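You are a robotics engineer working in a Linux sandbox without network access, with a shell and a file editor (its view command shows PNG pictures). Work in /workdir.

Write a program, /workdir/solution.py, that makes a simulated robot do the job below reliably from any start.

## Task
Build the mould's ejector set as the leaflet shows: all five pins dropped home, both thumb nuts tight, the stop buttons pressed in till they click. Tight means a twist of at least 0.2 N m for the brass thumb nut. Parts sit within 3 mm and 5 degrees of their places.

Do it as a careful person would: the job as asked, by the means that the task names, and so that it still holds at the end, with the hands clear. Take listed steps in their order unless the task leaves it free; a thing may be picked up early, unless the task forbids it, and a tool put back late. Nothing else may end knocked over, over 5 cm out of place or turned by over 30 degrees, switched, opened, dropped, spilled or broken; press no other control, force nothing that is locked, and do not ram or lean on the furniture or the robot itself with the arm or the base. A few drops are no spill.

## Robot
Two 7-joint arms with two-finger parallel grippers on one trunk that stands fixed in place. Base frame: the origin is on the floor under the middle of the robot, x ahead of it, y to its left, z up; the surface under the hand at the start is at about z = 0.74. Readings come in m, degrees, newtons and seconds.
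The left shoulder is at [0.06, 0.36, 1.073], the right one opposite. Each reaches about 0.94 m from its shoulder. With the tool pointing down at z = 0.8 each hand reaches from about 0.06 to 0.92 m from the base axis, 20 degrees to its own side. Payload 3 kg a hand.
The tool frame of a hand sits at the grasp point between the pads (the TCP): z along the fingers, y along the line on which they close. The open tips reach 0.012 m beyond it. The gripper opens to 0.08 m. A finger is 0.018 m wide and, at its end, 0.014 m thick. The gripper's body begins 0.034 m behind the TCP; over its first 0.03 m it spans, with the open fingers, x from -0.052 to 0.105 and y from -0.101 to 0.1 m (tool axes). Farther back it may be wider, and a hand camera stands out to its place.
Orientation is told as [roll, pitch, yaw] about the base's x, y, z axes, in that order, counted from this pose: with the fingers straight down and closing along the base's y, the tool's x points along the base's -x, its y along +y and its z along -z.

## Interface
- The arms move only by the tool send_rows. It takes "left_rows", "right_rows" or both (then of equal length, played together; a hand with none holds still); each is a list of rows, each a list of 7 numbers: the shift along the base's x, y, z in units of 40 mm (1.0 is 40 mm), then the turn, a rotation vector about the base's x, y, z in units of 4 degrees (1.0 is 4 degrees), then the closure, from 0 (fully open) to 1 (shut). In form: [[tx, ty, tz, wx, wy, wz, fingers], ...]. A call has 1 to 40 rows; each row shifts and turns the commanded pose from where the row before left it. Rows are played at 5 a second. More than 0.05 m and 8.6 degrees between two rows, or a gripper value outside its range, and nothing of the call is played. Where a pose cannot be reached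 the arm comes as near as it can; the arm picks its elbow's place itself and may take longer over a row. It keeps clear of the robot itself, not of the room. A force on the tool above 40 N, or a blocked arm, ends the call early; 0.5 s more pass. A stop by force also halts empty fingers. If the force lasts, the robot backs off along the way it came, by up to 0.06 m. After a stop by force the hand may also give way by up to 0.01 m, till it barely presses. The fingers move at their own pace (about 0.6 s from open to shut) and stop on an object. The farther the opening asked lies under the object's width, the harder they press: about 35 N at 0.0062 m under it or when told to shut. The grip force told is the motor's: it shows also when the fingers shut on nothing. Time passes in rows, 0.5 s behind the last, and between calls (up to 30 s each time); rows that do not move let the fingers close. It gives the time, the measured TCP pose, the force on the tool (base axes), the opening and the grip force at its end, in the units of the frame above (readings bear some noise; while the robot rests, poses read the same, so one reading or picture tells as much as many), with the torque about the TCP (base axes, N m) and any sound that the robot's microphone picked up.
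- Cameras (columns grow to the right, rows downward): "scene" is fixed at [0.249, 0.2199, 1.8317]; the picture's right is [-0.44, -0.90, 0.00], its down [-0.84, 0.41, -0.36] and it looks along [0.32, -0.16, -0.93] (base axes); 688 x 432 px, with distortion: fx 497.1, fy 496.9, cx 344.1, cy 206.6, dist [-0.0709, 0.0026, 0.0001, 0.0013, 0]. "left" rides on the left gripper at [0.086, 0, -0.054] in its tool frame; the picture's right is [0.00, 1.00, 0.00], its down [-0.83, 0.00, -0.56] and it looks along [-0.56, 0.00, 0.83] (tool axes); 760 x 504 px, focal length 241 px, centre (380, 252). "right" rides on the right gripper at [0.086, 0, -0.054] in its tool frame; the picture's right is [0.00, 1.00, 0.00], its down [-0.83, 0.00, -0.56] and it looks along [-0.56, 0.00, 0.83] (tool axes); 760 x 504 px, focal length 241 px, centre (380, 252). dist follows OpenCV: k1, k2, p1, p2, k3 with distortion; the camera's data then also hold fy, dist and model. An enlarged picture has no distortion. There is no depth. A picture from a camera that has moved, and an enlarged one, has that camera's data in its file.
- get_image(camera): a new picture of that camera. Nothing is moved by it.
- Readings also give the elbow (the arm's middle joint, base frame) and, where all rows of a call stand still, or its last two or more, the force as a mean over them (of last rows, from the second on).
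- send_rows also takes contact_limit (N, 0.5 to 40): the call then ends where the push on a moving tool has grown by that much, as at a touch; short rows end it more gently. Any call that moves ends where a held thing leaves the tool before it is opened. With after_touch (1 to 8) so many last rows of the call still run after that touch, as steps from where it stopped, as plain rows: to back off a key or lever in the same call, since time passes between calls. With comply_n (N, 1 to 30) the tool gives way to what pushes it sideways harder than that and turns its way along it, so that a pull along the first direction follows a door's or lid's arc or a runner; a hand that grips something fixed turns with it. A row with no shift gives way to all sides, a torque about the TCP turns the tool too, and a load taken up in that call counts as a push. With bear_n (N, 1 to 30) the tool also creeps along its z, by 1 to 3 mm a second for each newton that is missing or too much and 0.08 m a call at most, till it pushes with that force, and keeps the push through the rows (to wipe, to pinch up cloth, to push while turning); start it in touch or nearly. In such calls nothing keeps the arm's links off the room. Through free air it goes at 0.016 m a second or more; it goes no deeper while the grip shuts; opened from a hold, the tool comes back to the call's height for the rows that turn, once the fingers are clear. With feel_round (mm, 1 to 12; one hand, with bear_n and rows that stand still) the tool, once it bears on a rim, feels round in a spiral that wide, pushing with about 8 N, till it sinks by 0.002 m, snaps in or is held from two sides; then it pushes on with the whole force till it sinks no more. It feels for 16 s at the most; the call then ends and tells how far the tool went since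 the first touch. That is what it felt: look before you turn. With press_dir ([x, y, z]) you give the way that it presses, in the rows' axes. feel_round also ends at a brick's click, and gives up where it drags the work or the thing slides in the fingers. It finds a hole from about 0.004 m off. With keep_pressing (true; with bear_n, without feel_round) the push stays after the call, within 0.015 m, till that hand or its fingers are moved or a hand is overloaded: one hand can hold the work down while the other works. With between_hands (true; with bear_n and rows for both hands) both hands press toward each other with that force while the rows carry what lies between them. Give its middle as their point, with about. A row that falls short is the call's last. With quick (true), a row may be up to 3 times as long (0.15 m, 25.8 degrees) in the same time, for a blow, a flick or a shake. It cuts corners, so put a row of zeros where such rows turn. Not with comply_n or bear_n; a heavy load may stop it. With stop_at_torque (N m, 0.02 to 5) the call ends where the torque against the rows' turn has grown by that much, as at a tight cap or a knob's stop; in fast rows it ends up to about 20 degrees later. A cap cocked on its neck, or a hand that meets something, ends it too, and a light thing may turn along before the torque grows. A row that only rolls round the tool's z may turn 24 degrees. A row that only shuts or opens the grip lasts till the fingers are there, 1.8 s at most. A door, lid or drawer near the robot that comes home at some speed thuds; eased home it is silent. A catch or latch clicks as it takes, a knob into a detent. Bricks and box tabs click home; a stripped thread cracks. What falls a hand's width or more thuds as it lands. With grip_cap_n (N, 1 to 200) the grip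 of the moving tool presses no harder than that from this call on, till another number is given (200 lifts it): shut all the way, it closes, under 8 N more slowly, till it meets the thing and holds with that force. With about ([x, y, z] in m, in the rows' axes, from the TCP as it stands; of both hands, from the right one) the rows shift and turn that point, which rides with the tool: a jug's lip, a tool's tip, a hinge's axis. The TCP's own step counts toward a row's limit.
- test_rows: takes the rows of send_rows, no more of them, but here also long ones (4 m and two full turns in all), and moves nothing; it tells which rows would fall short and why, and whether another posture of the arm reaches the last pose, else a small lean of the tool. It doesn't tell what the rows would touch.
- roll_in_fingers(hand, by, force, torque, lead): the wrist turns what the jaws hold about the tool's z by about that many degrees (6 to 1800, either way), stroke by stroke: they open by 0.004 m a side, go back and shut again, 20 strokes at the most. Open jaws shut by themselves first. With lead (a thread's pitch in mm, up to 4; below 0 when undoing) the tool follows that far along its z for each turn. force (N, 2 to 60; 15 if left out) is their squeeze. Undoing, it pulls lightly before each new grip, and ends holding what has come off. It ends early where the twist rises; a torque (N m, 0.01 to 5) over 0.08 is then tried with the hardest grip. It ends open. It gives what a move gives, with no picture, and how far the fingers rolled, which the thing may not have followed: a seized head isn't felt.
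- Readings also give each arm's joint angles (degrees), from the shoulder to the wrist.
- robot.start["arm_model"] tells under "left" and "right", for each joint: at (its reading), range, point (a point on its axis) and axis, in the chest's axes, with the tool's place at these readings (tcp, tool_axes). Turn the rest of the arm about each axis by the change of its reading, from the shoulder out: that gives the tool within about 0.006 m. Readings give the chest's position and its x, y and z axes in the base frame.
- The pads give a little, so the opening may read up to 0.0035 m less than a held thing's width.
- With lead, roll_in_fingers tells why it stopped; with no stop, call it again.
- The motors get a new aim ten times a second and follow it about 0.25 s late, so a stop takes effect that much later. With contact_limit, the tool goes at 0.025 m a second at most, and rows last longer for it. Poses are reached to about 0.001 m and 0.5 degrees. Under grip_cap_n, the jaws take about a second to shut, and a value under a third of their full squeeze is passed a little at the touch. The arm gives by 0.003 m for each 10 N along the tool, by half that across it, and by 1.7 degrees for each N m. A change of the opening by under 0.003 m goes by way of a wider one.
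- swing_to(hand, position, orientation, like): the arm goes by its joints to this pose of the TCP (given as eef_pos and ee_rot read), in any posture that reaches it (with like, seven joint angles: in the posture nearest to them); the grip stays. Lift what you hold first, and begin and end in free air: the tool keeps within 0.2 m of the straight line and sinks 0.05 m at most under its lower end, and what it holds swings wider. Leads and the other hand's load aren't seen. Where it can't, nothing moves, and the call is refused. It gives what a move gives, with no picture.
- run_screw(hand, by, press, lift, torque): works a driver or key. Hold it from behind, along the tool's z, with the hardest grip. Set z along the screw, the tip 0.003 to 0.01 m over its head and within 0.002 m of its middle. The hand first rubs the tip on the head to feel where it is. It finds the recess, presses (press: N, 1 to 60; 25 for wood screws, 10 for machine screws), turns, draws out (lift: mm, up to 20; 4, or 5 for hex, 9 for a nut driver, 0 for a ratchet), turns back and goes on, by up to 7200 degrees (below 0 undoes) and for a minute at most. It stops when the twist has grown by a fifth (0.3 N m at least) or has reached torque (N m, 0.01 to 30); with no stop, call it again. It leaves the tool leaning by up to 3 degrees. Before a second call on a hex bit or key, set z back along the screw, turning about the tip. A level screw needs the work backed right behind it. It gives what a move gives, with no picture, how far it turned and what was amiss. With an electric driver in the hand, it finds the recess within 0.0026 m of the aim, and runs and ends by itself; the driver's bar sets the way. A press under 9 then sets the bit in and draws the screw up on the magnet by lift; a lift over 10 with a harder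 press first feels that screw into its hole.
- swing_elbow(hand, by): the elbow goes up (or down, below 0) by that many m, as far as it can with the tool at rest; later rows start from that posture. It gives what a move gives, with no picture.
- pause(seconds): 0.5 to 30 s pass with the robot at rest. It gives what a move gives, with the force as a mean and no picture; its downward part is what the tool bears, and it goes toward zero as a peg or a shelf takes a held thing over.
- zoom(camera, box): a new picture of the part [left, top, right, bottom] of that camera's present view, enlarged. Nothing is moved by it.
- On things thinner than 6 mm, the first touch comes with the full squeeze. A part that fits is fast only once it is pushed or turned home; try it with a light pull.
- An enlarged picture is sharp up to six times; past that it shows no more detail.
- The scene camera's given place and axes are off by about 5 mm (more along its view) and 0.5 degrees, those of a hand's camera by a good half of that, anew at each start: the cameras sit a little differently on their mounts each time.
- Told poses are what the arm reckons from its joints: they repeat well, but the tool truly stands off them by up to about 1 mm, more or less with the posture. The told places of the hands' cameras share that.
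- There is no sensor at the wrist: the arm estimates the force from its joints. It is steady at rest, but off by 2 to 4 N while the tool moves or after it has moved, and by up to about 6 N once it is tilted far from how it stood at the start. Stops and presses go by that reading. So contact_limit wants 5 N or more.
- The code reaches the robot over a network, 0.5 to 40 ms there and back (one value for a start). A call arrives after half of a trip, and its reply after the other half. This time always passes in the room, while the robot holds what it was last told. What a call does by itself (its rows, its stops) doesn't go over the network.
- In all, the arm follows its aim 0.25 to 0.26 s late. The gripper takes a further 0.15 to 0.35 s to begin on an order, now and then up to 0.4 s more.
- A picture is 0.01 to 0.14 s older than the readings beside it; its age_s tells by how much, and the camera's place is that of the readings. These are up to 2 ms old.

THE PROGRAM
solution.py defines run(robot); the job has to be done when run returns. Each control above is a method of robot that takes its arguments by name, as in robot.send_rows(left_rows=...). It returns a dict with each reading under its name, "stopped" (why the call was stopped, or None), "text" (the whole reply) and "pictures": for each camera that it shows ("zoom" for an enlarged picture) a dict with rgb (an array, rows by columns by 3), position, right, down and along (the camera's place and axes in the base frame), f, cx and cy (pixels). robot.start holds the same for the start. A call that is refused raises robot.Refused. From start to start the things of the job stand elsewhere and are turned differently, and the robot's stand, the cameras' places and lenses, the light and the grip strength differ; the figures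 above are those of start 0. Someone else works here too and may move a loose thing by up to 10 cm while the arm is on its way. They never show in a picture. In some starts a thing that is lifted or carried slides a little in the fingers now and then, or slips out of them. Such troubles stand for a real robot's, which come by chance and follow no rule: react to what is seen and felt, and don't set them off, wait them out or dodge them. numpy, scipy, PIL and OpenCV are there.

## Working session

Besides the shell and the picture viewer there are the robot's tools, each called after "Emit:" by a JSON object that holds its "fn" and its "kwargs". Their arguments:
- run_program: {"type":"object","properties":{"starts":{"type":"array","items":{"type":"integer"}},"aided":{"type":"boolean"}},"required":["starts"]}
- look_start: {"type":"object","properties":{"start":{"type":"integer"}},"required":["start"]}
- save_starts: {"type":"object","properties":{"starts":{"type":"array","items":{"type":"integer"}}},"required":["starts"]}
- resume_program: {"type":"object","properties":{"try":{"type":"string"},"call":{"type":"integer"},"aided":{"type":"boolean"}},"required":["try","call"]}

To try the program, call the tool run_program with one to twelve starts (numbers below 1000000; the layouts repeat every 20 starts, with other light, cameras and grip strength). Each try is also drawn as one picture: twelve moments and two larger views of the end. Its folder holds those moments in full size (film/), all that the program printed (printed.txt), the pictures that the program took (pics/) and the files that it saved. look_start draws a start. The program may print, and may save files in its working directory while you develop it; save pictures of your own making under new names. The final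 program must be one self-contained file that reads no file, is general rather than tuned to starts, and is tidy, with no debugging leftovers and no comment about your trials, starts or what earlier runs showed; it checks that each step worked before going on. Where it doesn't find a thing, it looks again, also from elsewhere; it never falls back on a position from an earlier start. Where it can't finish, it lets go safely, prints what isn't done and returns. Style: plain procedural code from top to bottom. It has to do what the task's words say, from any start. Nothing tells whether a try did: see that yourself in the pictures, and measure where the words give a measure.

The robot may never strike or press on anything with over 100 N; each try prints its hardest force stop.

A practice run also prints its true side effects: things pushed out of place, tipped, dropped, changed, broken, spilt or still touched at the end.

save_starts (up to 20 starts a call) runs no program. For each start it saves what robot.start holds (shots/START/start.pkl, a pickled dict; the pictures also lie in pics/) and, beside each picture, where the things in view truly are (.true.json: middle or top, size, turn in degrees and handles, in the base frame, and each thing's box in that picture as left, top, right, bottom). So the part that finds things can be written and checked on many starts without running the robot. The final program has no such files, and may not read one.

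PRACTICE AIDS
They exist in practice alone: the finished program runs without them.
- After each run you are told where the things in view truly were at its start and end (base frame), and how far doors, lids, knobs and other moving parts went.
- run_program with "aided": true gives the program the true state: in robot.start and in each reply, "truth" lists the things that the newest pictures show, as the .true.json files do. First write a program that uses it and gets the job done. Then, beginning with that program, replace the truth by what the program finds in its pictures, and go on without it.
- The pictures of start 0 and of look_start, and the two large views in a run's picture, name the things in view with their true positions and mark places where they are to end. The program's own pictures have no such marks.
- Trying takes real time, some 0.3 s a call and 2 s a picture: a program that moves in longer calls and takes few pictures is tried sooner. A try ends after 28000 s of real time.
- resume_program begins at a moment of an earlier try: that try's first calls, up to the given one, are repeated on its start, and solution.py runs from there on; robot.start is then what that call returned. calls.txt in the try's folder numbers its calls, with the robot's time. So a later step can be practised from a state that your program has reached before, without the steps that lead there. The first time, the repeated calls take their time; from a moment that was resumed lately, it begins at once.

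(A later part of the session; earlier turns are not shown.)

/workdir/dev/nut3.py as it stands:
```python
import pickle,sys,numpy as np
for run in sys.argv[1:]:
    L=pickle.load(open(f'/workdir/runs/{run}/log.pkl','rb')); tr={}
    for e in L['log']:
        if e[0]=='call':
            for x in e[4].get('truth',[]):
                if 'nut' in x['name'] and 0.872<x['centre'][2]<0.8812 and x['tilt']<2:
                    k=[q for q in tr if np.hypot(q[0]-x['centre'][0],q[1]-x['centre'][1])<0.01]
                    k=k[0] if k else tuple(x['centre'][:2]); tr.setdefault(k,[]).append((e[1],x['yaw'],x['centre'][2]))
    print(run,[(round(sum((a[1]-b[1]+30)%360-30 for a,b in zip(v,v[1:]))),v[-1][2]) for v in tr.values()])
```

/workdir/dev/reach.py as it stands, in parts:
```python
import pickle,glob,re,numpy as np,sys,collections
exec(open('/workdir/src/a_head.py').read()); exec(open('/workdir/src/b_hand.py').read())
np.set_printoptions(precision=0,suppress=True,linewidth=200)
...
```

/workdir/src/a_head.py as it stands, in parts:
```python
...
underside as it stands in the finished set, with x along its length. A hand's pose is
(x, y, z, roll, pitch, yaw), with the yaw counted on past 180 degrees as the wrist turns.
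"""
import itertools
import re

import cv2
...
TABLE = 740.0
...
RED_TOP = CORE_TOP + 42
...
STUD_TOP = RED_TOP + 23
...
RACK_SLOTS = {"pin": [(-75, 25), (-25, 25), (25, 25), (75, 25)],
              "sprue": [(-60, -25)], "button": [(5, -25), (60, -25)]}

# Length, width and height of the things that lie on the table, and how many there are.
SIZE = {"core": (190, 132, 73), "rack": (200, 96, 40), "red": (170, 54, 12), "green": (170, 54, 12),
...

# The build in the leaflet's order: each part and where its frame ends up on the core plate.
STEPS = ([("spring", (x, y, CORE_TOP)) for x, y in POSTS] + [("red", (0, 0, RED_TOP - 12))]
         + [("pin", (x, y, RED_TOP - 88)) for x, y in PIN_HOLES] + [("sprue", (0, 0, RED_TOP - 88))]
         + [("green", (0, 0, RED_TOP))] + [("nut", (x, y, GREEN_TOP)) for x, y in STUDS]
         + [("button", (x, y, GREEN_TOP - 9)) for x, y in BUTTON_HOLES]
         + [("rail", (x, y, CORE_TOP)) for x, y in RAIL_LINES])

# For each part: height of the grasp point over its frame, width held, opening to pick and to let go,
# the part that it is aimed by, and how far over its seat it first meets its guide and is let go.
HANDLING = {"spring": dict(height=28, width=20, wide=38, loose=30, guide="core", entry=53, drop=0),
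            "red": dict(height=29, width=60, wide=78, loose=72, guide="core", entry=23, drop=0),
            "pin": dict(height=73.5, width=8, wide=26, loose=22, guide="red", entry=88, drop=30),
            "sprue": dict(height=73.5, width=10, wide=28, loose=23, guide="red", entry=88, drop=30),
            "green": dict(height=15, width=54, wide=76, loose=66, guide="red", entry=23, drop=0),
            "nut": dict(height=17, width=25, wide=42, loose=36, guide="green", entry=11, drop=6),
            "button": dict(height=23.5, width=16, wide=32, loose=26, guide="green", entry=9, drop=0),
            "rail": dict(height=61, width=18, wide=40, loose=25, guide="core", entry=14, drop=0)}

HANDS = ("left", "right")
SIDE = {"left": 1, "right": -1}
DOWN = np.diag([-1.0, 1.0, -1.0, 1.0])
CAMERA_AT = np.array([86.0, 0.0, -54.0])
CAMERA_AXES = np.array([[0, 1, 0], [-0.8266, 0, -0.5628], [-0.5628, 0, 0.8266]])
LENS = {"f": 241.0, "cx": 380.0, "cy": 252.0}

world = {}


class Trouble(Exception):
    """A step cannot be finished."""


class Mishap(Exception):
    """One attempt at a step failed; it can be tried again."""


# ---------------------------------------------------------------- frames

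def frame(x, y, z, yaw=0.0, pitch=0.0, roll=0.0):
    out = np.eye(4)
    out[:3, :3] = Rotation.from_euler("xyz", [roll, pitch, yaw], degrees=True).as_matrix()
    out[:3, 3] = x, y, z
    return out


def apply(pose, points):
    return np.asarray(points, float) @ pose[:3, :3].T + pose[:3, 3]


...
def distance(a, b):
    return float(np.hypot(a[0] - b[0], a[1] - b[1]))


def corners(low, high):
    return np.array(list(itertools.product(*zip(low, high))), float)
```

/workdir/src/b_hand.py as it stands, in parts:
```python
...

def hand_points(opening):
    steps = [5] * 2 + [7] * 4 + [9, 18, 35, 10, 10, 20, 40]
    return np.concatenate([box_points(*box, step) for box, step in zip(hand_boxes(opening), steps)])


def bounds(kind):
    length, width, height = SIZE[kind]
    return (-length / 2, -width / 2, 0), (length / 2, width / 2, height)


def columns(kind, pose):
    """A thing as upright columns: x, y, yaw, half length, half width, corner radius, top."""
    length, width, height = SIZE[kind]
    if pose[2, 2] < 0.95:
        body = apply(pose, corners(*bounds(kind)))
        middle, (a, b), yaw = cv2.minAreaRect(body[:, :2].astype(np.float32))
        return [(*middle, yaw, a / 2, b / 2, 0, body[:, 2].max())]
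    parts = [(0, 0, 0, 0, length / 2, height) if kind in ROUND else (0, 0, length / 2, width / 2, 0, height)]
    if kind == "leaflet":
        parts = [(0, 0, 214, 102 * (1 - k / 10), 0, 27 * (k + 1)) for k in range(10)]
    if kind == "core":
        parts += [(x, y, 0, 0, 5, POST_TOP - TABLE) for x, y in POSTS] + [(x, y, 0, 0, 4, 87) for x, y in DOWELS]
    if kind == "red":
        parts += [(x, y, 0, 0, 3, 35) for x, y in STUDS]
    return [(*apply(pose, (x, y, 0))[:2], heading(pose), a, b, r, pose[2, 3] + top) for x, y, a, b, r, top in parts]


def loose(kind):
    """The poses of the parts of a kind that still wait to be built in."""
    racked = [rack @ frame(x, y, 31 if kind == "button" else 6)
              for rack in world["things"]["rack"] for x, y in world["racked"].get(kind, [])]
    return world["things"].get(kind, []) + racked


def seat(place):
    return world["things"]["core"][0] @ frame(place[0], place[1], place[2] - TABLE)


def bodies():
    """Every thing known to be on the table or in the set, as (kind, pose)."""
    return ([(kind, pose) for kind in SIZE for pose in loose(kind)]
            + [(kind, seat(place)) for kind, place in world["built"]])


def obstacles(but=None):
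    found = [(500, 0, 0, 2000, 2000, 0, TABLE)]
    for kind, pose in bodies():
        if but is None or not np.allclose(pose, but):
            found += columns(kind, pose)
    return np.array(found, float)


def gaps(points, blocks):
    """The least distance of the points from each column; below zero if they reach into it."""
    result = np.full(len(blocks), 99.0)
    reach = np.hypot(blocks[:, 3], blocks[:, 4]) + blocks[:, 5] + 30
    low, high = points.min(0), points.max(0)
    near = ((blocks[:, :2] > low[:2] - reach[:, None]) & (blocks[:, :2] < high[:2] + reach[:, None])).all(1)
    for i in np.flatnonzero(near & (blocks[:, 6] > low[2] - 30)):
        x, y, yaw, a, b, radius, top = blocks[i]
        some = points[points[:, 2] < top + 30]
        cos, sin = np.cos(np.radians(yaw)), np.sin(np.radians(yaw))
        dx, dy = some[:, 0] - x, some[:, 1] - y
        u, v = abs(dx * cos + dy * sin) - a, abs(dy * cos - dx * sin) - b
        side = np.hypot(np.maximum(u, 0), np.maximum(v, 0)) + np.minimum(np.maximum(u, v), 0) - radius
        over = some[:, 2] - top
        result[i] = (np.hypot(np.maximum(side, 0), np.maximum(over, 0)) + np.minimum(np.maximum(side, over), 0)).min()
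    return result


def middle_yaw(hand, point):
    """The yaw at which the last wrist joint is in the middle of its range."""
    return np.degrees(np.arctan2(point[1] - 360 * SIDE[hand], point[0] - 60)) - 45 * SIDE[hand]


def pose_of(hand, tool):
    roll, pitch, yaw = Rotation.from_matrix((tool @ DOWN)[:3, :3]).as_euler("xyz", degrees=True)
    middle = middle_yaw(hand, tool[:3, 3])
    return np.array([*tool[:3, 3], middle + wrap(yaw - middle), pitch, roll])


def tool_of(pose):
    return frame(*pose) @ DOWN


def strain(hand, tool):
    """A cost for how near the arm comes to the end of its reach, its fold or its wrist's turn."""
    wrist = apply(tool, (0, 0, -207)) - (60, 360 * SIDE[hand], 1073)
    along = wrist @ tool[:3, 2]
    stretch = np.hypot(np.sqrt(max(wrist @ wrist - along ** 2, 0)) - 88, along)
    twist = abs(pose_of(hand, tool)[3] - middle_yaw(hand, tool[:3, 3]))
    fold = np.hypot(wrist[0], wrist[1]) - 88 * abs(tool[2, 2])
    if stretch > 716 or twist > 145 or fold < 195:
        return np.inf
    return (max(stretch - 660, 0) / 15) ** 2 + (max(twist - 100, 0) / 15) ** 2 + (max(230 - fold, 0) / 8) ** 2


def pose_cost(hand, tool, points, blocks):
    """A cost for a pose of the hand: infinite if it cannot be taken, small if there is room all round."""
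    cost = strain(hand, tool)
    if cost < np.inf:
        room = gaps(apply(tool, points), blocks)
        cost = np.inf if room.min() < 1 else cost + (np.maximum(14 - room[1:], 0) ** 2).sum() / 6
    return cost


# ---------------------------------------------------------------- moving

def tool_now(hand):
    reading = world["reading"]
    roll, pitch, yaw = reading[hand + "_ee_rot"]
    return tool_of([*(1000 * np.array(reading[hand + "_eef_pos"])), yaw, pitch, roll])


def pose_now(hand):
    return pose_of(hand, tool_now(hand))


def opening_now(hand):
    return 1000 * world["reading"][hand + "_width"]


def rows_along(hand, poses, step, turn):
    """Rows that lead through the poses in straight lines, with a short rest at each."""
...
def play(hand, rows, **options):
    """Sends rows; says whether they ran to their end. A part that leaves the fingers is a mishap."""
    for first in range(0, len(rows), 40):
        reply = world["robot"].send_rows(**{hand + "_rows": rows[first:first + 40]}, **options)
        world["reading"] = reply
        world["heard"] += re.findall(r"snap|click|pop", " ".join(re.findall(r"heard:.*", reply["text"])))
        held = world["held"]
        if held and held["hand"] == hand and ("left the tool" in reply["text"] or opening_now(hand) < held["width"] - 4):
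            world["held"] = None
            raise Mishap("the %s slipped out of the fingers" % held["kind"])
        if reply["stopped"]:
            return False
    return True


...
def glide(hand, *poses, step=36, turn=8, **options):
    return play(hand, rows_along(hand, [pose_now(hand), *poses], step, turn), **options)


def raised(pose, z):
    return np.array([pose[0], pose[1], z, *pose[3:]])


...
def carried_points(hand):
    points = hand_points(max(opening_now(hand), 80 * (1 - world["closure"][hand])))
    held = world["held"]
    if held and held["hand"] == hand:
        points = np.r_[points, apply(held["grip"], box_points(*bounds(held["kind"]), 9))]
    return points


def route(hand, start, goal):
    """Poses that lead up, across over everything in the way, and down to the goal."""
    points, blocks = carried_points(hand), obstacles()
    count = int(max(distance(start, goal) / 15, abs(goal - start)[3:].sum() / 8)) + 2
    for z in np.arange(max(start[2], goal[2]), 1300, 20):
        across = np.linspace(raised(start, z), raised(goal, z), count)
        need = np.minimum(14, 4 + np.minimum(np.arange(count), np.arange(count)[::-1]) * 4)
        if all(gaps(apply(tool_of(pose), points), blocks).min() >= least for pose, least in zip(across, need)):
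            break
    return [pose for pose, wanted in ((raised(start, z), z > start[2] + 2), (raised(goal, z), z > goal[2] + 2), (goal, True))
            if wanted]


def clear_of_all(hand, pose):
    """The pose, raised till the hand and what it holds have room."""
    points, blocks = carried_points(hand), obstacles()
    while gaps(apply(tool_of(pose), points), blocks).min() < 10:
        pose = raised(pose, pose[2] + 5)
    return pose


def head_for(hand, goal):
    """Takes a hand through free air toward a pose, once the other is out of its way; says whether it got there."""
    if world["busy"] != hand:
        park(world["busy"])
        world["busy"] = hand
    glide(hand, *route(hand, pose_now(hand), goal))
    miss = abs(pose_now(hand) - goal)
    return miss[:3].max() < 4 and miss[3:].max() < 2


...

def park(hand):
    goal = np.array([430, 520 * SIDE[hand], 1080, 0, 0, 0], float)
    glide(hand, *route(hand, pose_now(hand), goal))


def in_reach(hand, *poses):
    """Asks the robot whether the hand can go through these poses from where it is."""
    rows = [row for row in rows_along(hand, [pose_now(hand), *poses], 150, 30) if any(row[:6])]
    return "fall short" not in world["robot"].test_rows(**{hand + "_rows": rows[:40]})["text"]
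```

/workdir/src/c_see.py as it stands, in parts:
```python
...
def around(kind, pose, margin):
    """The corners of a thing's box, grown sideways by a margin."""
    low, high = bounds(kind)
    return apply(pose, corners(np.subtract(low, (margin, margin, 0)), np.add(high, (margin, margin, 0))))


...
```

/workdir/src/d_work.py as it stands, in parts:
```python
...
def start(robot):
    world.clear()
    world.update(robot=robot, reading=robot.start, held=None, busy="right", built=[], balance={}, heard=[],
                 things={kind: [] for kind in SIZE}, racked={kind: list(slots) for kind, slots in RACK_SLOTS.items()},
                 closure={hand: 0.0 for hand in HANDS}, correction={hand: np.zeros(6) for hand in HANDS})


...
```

View /workdir/pics/m.png

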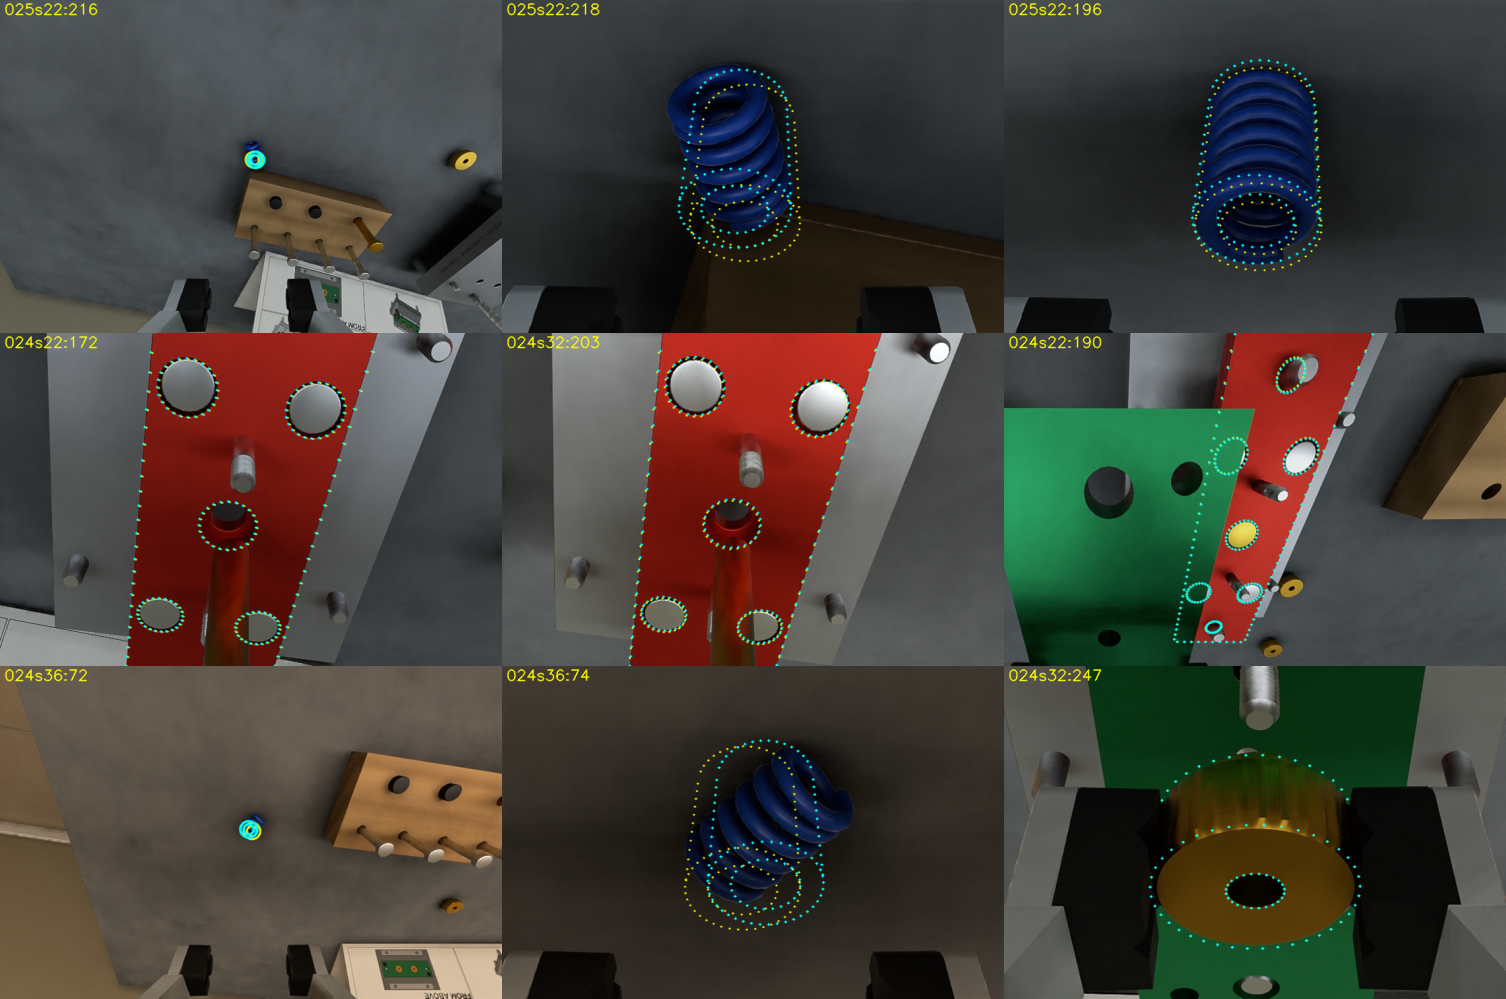

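```bash
cd /workdir; rm -rf src_v1; cp -r src src_v1; python3 - <<'E'
import re
p='/workdir/src/a_head.py'; s=open(p).read()
s=s.replace('''(x, y, z, roll, pitch, yaw), with the yaw counted''','''(x, y, z, yaw, pitch, roll), with the yaw counted''')
s=s.replace('''import itertools
import re
''','''import functools
import itertools
import re
''')
a=s.index('# Length, width and height of the things'); b=s.index('# The build in the leaflet')
s=s[:a]+'''# Length, width and height of the things on the table.
SIZE = {"core": (190, 132, 73), "rack": (200, 96, 40), "red": (170, 54, 12), "green": (170, 54, 12),
        "rail": (150, 18, 62), "spring": (20, 20, 30), "nut": (25, 25, 15),
        "pin": (14, 14, 88), "sprue": (16, 16, 88), "button": (16, 16, 18), "leaflet": (420, 193, 265)}
ROUND = ("spring", "nut", "pin", "sprue", "button")
PINS = ("pin", "sprue")
PAINTED = ("spring", "red", "green")
FREE_STANDING = ("core", "rack", "red", "green", "rail", "spring", "nut")

'''+s[b:]
a=s.index('# For each part: height of the grasp'); b=s.index('HANDS = ')
s=s[:a]+'''# For each part: height of the grasp point over its frame, width held, opening to pick and to let go,
# the part that it is aimed by, how far over its seat it first meets its guide and is let go,
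# and by how much the hand may stop short of that with the part in.
HANDLING = {"spring": dict(height=28, width=20, wide=38, loose=30, guide="core", entry=53, drop=0, slack=12),
            "red": dict(height=29, width=60, wide=78, loose=72, guide="core", entry=23, drop=0, slack=3),
            "pin": dict(height=73.5, width=8, wide=26, loose=22, guide="red", entry=88, drop=30, slack=5),
            "sprue": dict(height=73.5, width=10, wide=28, loose=23, guide="red", entry=88, drop=30, slack=5),
            "green": dict(height=15, width=54, wide=76, loose=66, guide="red", entry=23, drop=0, slack=3),
            "nut": dict(height=17, width=25, wide=42, loose=36, guide="green", entry=11, drop=6, slack=2.5),
            "button": dict(height=23.5, width=16, wide=32, loose=26, guide="green", entry=9, drop=0, slack=6),
            "rail": dict(height=61, width=18, wide=40, loose=25, guide="core", entry=14, drop=0, slack=3)}

# The ways in which a part may rest on something flat, upright first: pitch, roll, height of its middle.
RESTS = {"spring": [(0, 0, 15), (90, 0, 10)], "red": [(0, 0, 6)], "green": [(0, 0, 6)], "nut": [(0, 0, 7.5)],
         "pin": [(0, 0, 44), (88, 0, 5.5)], "sprue": [(0, 0, 44), (88, 0, 6.5)],
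         "button": [(0, 0, 9), (90, 0, 8)], "rail": [(0, 0, 31), (90, 0, 75), (0, 90, 9)]}

# Ways to take a part that has fallen over: its rest; how far from its middle and, with the fingertips,
# over the ground the hand goes; the hand's yaw and pitch; the width held; and how far over its seat
# the part is then let go (None: it can only be set down again).
LEANING = ((0, 45), (0, 35), (180, -24))
FALLEN = {"spring": [(1, 3, 1.5, yaw, pitch, 20, 10) for yaw, pitch in LEANING] + [(1, 0, 1.5, 0, 0, 20, None)]
          + [(1, aside, 2, 90, pitch, 30, None) for aside, pitch in ((0, 0), (0, 25), (0, 45))],
          "pin": [(1, 23, 1.5, yaw, pitch, 8, 39) for yaw, pitch in LEANING] + [(1, 5, 1.5, 0, 0, 8, None)],
          "sprue": [(1, 23, 1.5, yaw, pitch, 10, 39) for yaw, pitch in LEANING] + [(1, 5, 1.5, 0, 0, 10, None)],
          "button": [(1, 11, 1.5, 0, 45, 16, 6), (1, 5, 1.5, 0, 0, 16, None)],
          "rail": [(1, 27, 66, 0, pitch, 18, None) for pitch in (45, 52, 59)] + [(1, 0, 134, 0, 0, 18, None)]
          + [(2, along, 2, yaw, pitch, 62, None) for along, yaw, pitch in ((8, 0, 35), (6, 180, -24), (0, 0, 0))]}

'''+s[b:]
s=s.replace('''          + [(1, aside, 2, 90, pitch, 30, None) for aside, pitch in ((0, 0), (0, 25), (0, 45))],''','''          + [(1, 0, 2, 90, pitch, 30, None) for pitch in (0, 25, 45)],''')
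s=s.replace('''    return np.array(list(itertools.product(*zip(low, high))), float)
''','''    return np.array(list(itertools.product(*zip(low, high))), float)


def middle_of(kind, pose):
    return apply(pose, (0, 0, SIZE[kind][2] / 2))


def about_middle(kind, x, y, z, yaw=0.0, pitch=0.0, roll=0.0):
    """The pose of a part that has its middle at x, y, z."""
    return frame(x, y, z, yaw, pitch, roll) @ frame(0, 0, -SIZE[kind][2] / 2)


def resting(kind, rest, x, y, ground, yaw):
    pitch, roll, height = RESTS[kind][rest]
    return about_middle(kind, x, y, ground + height, yaw, pitch, roll)


def rest_of(kind, pose):
    """Which of a part's rests a pose is nearest to."""
    return int(np.argmax([abs(pose[2, :3]) @ abs(frame(0, 0, 0, 0, pitch, roll)[2, :3]) for pitch, roll, _ in RESTS[kind]]))


def upright(pose):
    return pose[2, 2] > 0.9995
''')
open(p,'w').write(s)

p='/workdir/src/b_hand.py'; s=open(p).read()
s=s.replace('''def hand_points(opening):
''','''@functools.lru_cache(maxsize=64)
def hand_points(opening):
''')
a=s.index('def columns('); b=s.index('    parts = [(0, 0, 0, 0, length / 2')
s=s[:a]+'''def around(kind, pose, margin=0):
    """The corners of a thing's box, grown sideways by a margin."""
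    low, high = bounds(kind)
    return apply(pose, corners(np.subtract(low, (margin, margin, 0)), np.add(high, (margin, margin, 0))))


def summit(kind, pose):
    return around(kind, pose)[:, 2].max() + (STUD_TOP - RED_TOP if kind == "red" else 0)


def columns(kind, pose):
    """A thing as upright columns: x, y, yaw, half length, half width, corner radius, top."""
    length, width, height = SIZE[kind]
    if not upright(pose):
        middle, (a, b), yaw = cv2.minAreaRect(around(kind, pose)[:, :2].astype(np.float32))
        return [(*middle, yaw, a / 2, b / 2, 0, summit(kind, pose))]
'''+s[b:]
a=s.index('def loose('); b=s.index('def seat(')
s=s[:a]+'''def in_slot(kind, slot):
    return world["things"]["rack"][0] @ frame(*slot, 31 if kind == "button" else 6)


def loose(kind):
    """The poses of the parts of a kind that still wait to be built in."""
    racked = world["racked"].get(kind, []) if world["things"]["rack"] else []
    return world["things"][kind] + [in_slot(kind, slot) for slot in racked]


def wanted(kind):
    """How many things of a kind should lie about."""
    if kind in ("core", "rack"):
        return 1
    return sum(step[0] == kind and step not in world["built"] for step in STEPS)


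def slot_under(kind, pose):
    """The slot of the pin block that a part stands in, if any."""
    slots = RACK_SLOTS.get(kind, []) if world["things"]["rack"] and upright(pose) else []
    return next((slot for slot in slots if distance(in_slot(kind, slot)[:, 3], pose[:, 3]) < 5), None)


def forget(kind, pose):
    """Strikes a part off the list of those that lie about."""
    world["things"][kind] = [other for other in world["things"][kind] if not same_place(kind, other, pose)]
    if slot_under(kind, pose) in world["racked"].get(kind, []):
        world["racked"][kind].remove(slot_under(kind, pose))


def remember(kind, pose):
    forget(kind, pose)
    if slot_under(kind, pose):
        world["racked"][kind].append(slot_under(kind, pose))
    else:
        world["things"][kind].append(pose)


def same_place(kind, a, b):
    return np.linalg.norm(middle_of(kind, a) - middle_of(kind, b)) < 8


'''+s[b:]
a=s.index('def obstacles('); b=s.index('def gaps(')
s=s[:a]+'''def obstacles(but=(), also=()):
    """The table and all known things as columns, without some (kind, pose) and with others added."""
    found = [(500, 0, 0, 2000, 2000, 0, TABLE)]
    for kind, pose in bodies() + list(also):
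        if not any(name == kind and same_place(kind, pose, other) for name, other in but):
            found += columns(kind, pose)
    return np.array(found, float)


'''+s[b:]
s=s.replace('''def middle_yaw(''','''def ground_at(point, blocks):
    """The height of the highest column under a point."""
    return blocks[gaps(np.array([[point[0], point[1], TABLE - 1]]), blocks) < 0, 6].max()


def middle_yaw(''')
s=s.replace('''def strain(''','''def lean(tool):
    return np.degrees(np.arccos(np.clip(-tool[2, 2], -1, 1)))


def strain(''')
a=s.index('def pose_cost('); b=s.index('# ---------------------------------------------------------------- moving')
s=s[:a]+'''def pose_cost(hand, tool, points, blocks):
    """A cost for a pose of the hand: infinite if it cannot be taken, small if there is room all round."""
    cost = strain(hand, tool) if lean(tool) < 70 else np.inf
    if cost == np.inf:
        return cost
    room = gaps(apply(tool, points), blocks)
    failures = sum(name == hand and distance(tool[:, 3], other[:, 3]) < 20 and np.trace(tool[:3, :3].T @ other[:3, :3]) > 2.85
                   for name, other in world["failed"])
    return np.inf if room.min() < 1 else cost + lean(tool) / 5 + 25 * failures + (np.maximum(14 - room[1:], 0) ** 2).sum() / 6


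'''+s[b:]
s=s.replace('''            world["held"] = None
            raise Mishap''','''            world["held"], world["lost_at"] = None, (tool_now(hand)[:3, 3] + before) / 2
            raise Mishap''')
s=s.replace('''    for first in range(0, len(rows), 40):
        reply''','''    for first in range(0, len(rows), 40):
        before = tool_now(hand)[:3, 3]
        reply''')
s=s.replace('points = hand_points(max(opening_now(hand), 80 * (1 - world["closure"][hand])))','points = hand_points(round(max(opening_now(hand), 80 * (1 - world["closure"][hand]))))')
a=s.index('def route('); b=s.index('def clear_of_all(')
s=s[:a]+'''def route(hand, start, goal):
    """Poses that lead up, across over everything in the way, and down to the goal."""
    points, blocks = carried_points(hand), obstacles()
    if distance(start, goal) > 120:
        blocks[0, 6] += SIZE["rail"][2]  # a loose part may have been put in the way
    count = int(max(distance(start, goal) / 15, abs(goal - start)[3:].sum() / 8)) + 2
    need = np.minimum(14, 4 + np.minimum(np.arange(count), np.arange(count)[::-1]) * 4)
    for z in np.arange(min(start[2], goal[2]), 1300, 15):
        up, over_goal = raised(start, max(z, start[2])), raised(goal, max(z, goal[2]))
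        across = np.linspace(up, over_goal, count)
        if all(gaps(apply(tool_of(pose), points), blocks).min() >= least for pose, least in zip(across, need)):
            break
    return [up] * int(z > start[2]) + [over_goal] * int(z > goal[2]) + [goal]


'''+s[b:]
a=s.index('def head_for(')
s=s[:a]+'''def park(hand):
    goal = np.array([430, 520 * SIDE[hand], 1080, 0, 0, 0], float)
    glide(hand, *route(hand, pose_now(hand), goal))


def change_to(hand):
    """Gets the other hand out of this one's way."""
    if world["busy"] != hand:
        park(world["busy"])
        world["busy"] = hand


def head_for(hand, goal):
    """Takes a hand through free air toward a pose; says whether it got there."""
    change_to(hand)
    glide(hand, *route(hand, pose_now(hand), goal))
    miss = abs(pose_now(hand) - goal)
    return miss[:3].max() < 4 and miss[3:].max() < 2


def travel(hand, goal):
    if not (head_for(hand, goal) or head_for(hand, goal)):
        world["failed"].append((hand, tool_of(goal)))
        raise Mishap("the %s hand did not get to its place" % hand)


def in_reach(hand, tool):
    """Asks the robot whether the hand can go from where it is to over this pose and down to it."""
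    change_to(hand)
    pose = pose_of(hand, tool)
    rows = [row for row in rows_along(hand, [pose_now(hand), raised(pose, pose[2] + 70), pose], 150, 30) if any(row[:6])]
    return "fall short" not in world["robot"].test_rows(**{hand + "_rows": rows})["text"]


'''
open(p,'w').write(s)
E
python3 dev/nut3.py 025_start24 025_start34 025_start39
```

```text
025_start24 [(2184, 0.874), (2185, 0.874)]
025_start34 [(2189, 0.874), (2193, 0.874)]
025_start39 [(2212, 0.874), (2199, 0.874)]
```

```bash
cd /workdir && ls -la . src src_v1 dev && wc -l src/*.py && cat src/a_head.py
```

```text
.:
total 100
drwxr-xr-x  9 agent agent  4096 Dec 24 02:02 .
drwxr-xr-x 22 root  root   4096 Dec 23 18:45 ..
drwxr-xr-x  2 agent agent  4096 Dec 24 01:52 dev
drwxr-xr-x  2 agent agent  4096 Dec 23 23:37 pics
drwxr-xr-x 70 agent agent  4096 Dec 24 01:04 runs
drwxr-xr-x 22 agent agent  4096 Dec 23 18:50 shots
-rw-r--r--  1 agent agent 62925 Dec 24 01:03 solution.py
drwxr-xr-x  2 agent agent  4096 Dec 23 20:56 src
drwxr-xr-x  2 agent agent  4096 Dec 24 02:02 src_v1
drwxr-xr-x  3 agent agent  4096 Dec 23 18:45 start0

dev:
total 220
drwxr-xr-x 2 agent agent   4096 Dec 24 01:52 .
drwxr-xr-x 9 agent agent   4096 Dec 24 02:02 ..
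-rw-r--r-- 1 agent agent   3558 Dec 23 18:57 ba.py
-rw-r--r-- 1 agent agent   2114 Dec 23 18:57 ba2.py
-rw-r--r-- 1 agent agent   2260 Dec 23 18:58 ba3.py
-rw-r--r-- 1 agent agent    358 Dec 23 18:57 calR.pkl
-rw-r--r-- 1 agent agent    841 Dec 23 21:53 calls.py
-rw-r--r-- 1 agent agent    992 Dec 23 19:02 hand.py
-rw-r--r-- 1 agent agent   2311 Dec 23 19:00 lay.py
-rw-r--r-- 1 agent agent   2039 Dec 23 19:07 lib0.py
-rw-r--r-- 1 agent agent   2715 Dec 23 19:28 lib1.py
-rw-r--r-- 1 agent agent    531 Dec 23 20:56 mk.py
-rw-r--r-- 1 agent agent    826 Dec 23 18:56 mont.py
-rw-r--r-- 1 agent agent    601 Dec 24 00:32 multi.py
-rw-r--r-- 1 agent agent    609 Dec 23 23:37 nut.py
-rw-r--r-- 1 agent agent   1366 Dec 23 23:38 nut2.py
-rw-r--r-- 1 agent agent    624 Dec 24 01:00 nut3.py
-rw-r--r-- 1 agent agent 124657 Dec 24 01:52 reach.pkl
-rw-r--r-- 1 agent agent   1472 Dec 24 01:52 reach.py
-rw-r--r-- 1 agent agent   1690 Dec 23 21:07 show.py
-rw-r--r-- 1 agent agent   2099 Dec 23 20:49 t1.py
-rw-r--r-- 1 agent agent   1834 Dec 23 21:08 t2.py
-rw-r--r-- 1 agent agent   2456 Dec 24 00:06 x_drop.py
-rw-r--r-- 1 agent agent   2998 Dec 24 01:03 x_feel.py
-rw-r--r-- 1 agent agent   2512 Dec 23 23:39 x_nut.py

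src:
total 84
drwxr-xr-x 2 agent agent  4096 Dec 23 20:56 .
drwxr-xr-x 9 agent agent  4096 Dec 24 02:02 ..
-rw-r--r-- 1 agent agent  6632 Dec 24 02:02 a_head.py
-rw-r--r-- 1 agent agent 13380 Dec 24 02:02 b_hand.py
-rw-r--r-- 1 agent agent 21496 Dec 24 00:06 c_see.py
-rw-r--r-- 1 agent agent 18618 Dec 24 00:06 d_work.py
-rw-r--r-- 1 agent agent  4684 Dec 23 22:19 z_dev.py

src_v1:
total 80
drwxr-xr-x 2 agent agent  4096 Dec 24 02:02 .
drwxr-xr-x 9 agent agent  4096 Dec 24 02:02 ..
-rw-r--r-- 1 agent agent  4349 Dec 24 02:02 a_head.py
-rw-r--r-- 1 agent agent 10780 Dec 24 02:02 b_hand.py
-rw-r--r-- 1 agent agent 21496 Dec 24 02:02 c_see.py
-rw-r--r-- 1 agent agent 18618 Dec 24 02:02 d_work.py
-rw-r--r-- 1 agent agent  4684 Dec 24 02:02 z_dev.py
  153 src/a_head.py
  321 src/b_hand.py
  420 src/c_see.py
  399 src/d_work.py
   86 src/z_dev.py
 1379 total
"""Builds the mould's ejector set: springs, red plate, pins, green plate, nuts, buttons, rails.

Lengths are in millimetres and angles in degrees. A part's frame lies at the middle of its
underside as it stands in the finished set, with x along its length. A hand's pose is
(x, y, z, yaw, pitch, roll), with the yaw counted on past 180 degrees as the wrist turns.
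"""
import functools
import itertools
import re

import cv2
import numpy as np
from scipy.optimize import least_squares
from scipy.spatial.transform import Rotation

TABLE = 740.0
CORE_TOP = TABLE + 73
RED_TOP = CORE_TOP + 42
GREEN_TOP = RED_TOP + 12
POST_TOP = CORE_TOP + 53
STUD_TOP = RED_TOP + 23
RACK_TOP = TABLE + 40
NUT_TURN = 6 * 360.0

# Places on the core plate and on the pin block, in their own frames.
POSTS = [(70, 0), (-70, 0)]
STUDS = [(27, 0), (-27, 0)]
PIN_HOLES = [(40, 17), (40, -17), (-40, 17), (-40, -17)]
BUTTON_HOLES = [(73, -16.5), (-73, 16.5)]
RAIL_LINES = [(0, 55), (0, -55)]
DOWELS = [(55, 55), (-55, 55), (55, -55), (-55, -55)]
RACK_SLOTS = {"pin": [(-75, 25), (-25, 25), (25, 25), (75, 25)],
              "sprue": [(-60, -25)], "button": [(5, -25), (60, -25)]}

# Length, width and height of the things on the table.
SIZE = {"core": (190, 132, 73), "rack": (200, 96, 40), "red": (170, 54, 12), "green": (170, 54, 12),
        "rail": (150, 18, 62), "spring": (20, 20, 30), "nut": (25, 25, 15),
        "pin": (14, 14, 88), "sprue": (16, 16, 88), "button": (16, 16, 18), "leaflet": (420, 193, 265)}
ROUND = ("spring", "nut", "pin", "sprue", "button")
PINS = ("pin", "sprue")
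PAINTED = ("spring", "red", "green")
FREE_STANDING = ("core", "rack", "red", "green", "rail", "spring", "nut")

# The build in the leaflet's order: each part and where its frame ends up on the core plate.
STEPS = ([("spring", (x, y, CORE_TOP)) for x, y in POSTS] + [("red", (0, 0, RED_TOP - 12))]
         + [("pin", (x, y, RED_TOP - 88)) for x, y in PIN_HOLES] + [("sprue", (0, 0, RED_TOP - 88))]
         + [("green", (0, 0, RED_TOP))] + [("nut", (x, y, GREEN_TOP)) for x, y in STUDS]
         + [("button", (x, y, GREEN_TOP - 9)) for x, y in BUTTON_HOLES]
         + [("rail", (x, y, CORE_TOP)) for x, y in RAIL_LINES])

# For each part: height of the grasp point over its frame, width held, opening to pick and to let go,
# the part that it is aimed by, how far over its seat it first meets its guide and is let go,
# and by how much the hand may stop short of that with the part in.
HANDLING = {"spring": dict(height=28, width=20, wide=38, loose=30, guide="core", entry=53, drop=0, slack=12),
            "red": dict(height=29, width=60, wide=78, loose=72, guide="core", entry=23, drop=0, slack=3),
            "pin": dict(height=73.5, width=8, wide=26, loose=22, guide="red", entry=88, drop=30, slack=5),
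            "sprue": dict(height=73.5, width=10, wide=28, loose=23, guide="red", entry=88, drop=30, slack=5),
            "green": dict(height=15, width=54, wide=76, loose=66, guide="red", entry=23, drop=0, slack=3),
            "nut": dict(height=17, width=25, wide=42, loose=36, guide="green", entry=11, drop=6, slack=2.5),
            "button": dict(height=23.5, width=16, wide=32, loose=26, guide="green", entry=9, drop=0, slack=6),
            "rail": dict(height=61, width=18, wide=40, loose=25, guide="core", entry=14, drop=0, slack=3)}

# The ways in which a part may rest on something flat, upright first: pitch, roll, height of its middle.
RESTS = {"spring": [(0, 0, 15), (90, 0, 10)], "red": [(0, 0, 6)], "green": [(0, 0, 6)], "nut": [(0, 0, 7.5)],
         "pin": [(0, 0, 44), (88, 0, 5.5)], "sprue": [(0, 0, 44), (88, 0, 6.5)],
         "button": [(0, 0, 9), (90, 0, 8)], "rail": [(0, 0, 31), (90, 0, 75), (0, 90, 9)]}

# Ways to take a part that has fallen over: its rest; how far from its middle and, with the fingertips,
# over the ground the hand goes; the hand's yaw and pitch; the width held; and how far over its seat
# the part is then let go (None: it can only be set down again).
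LEANING = ((0, 45), (0, 35), (180, -24))
FALLEN = {"spring": [(1, 3, 1.5, yaw, pitch, 20, 10) for yaw, pitch in LEANING] + [(1, 0, 1.5, 0, 0, 20, None)]
          + [(1, 0, 2, 90, pitch, 30, None) for pitch in (0, 25, 45)],
          "pin": [(1, 23, 1.5, yaw, pitch, 8, 39) for yaw, pitch in LEANING] + [(1, 5, 1.5, 0, 0, 8, None)],
          "sprue": [(1, 23, 1.5, yaw, pitch, 10, 39) for yaw, pitch in LEANING] + [(1, 5, 1.5, 0, 0, 10, None)],
          "button": [(1, 11, 1.5, 0, 45, 16, 6), (1, 5, 1.5, 0, 0, 16, None)],
          "rail": [(1, 27, 66, 0, pitch, 18, None) for pitch in (45, 52, 59)] + [(1, 0, 134, 0, 0, 18, None)]
          + [(2, along, 2, yaw, pitch, 62, None) for along, yaw, pitch in ((8, 0, 35), (6, 180, -24), (0, 0, 0))]}

HANDS = ("left", "right")
SIDE = {"left": 1, "right": -1}
DOWN = np.diag([-1.0, 1.0, -1.0, 1.0])
CAMERA_AT = np.array([86.0, 0.0, -54.0])
CAMERA_AXES = np.array([[0, 1, 0], [-0.8266, 0, -0.5628], [-0.5628, 0, 0.8266]])
LENS = {"f": 241.0, "cx": 380.0, "cy": 252.0}

world = {}


class Trouble(Exception):
    """A step cannot be finished."""


class Mishap(Exception):
    """One attempt at a step failed; it can be tried again."""


# ---------------------------------------------------------------- frames

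def frame(x, y, z, yaw=0.0, pitch=0.0, roll=0.0):
    out = np.eye(4)
    out[:3, :3] = Rotation.from_euler("xyz", [roll, pitch, yaw], degrees=True).as_matrix()
    out[:3, 3] = x, y, z
    return out


def apply(pose, points):
    return np.asarray(points, float) @ pose[:3, :3].T + pose[:3, 3]


def inverse(pose):
    return np.linalg.inv(pose)


def heading(pose):
    return np.degrees(np.arctan2(pose[1, 0], pose[0, 0]))


def wrap(angle, period=360.0):
    return (angle + period / 2) % period - period / 2


def distance(a, b):
    return float(np.hypot(a[0] - b[0], a[1] - b[1]))


def corners(low, high):
    return np.array(list(itertools.product(*zip(low, high))), float)


def middle_of(kind, pose):
    return apply(pose, (0, 0, SIZE[kind][2] / 2))


def about_middle(kind, x, y, z, yaw=0.0, pitch=0.0, roll=0.0):
    """The pose of a part that has its middle at x, y, z."""
    return frame(x, y, z, yaw, pitch, roll) @ frame(0, 0, -SIZE[kind][2] / 2)


def resting(kind, rest, x, y, ground, yaw):
    pitch, roll, height = RESTS[kind][rest]
    return about_middle(kind, x, y, ground + height, yaw, pitch, roll)


def rest_of(kind, pose):
    """Which of a part's rests a pose is nearest to."""
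    return int(np.argmax([abs(pose[2, :3]) @ abs(frame(0, 0, 0, 0, pitch, roll)[2, :3]) for pitch, roll, _ in RESTS[kind]]))


def upright(pose):
    return pose[2, 2] > 0.9995
```

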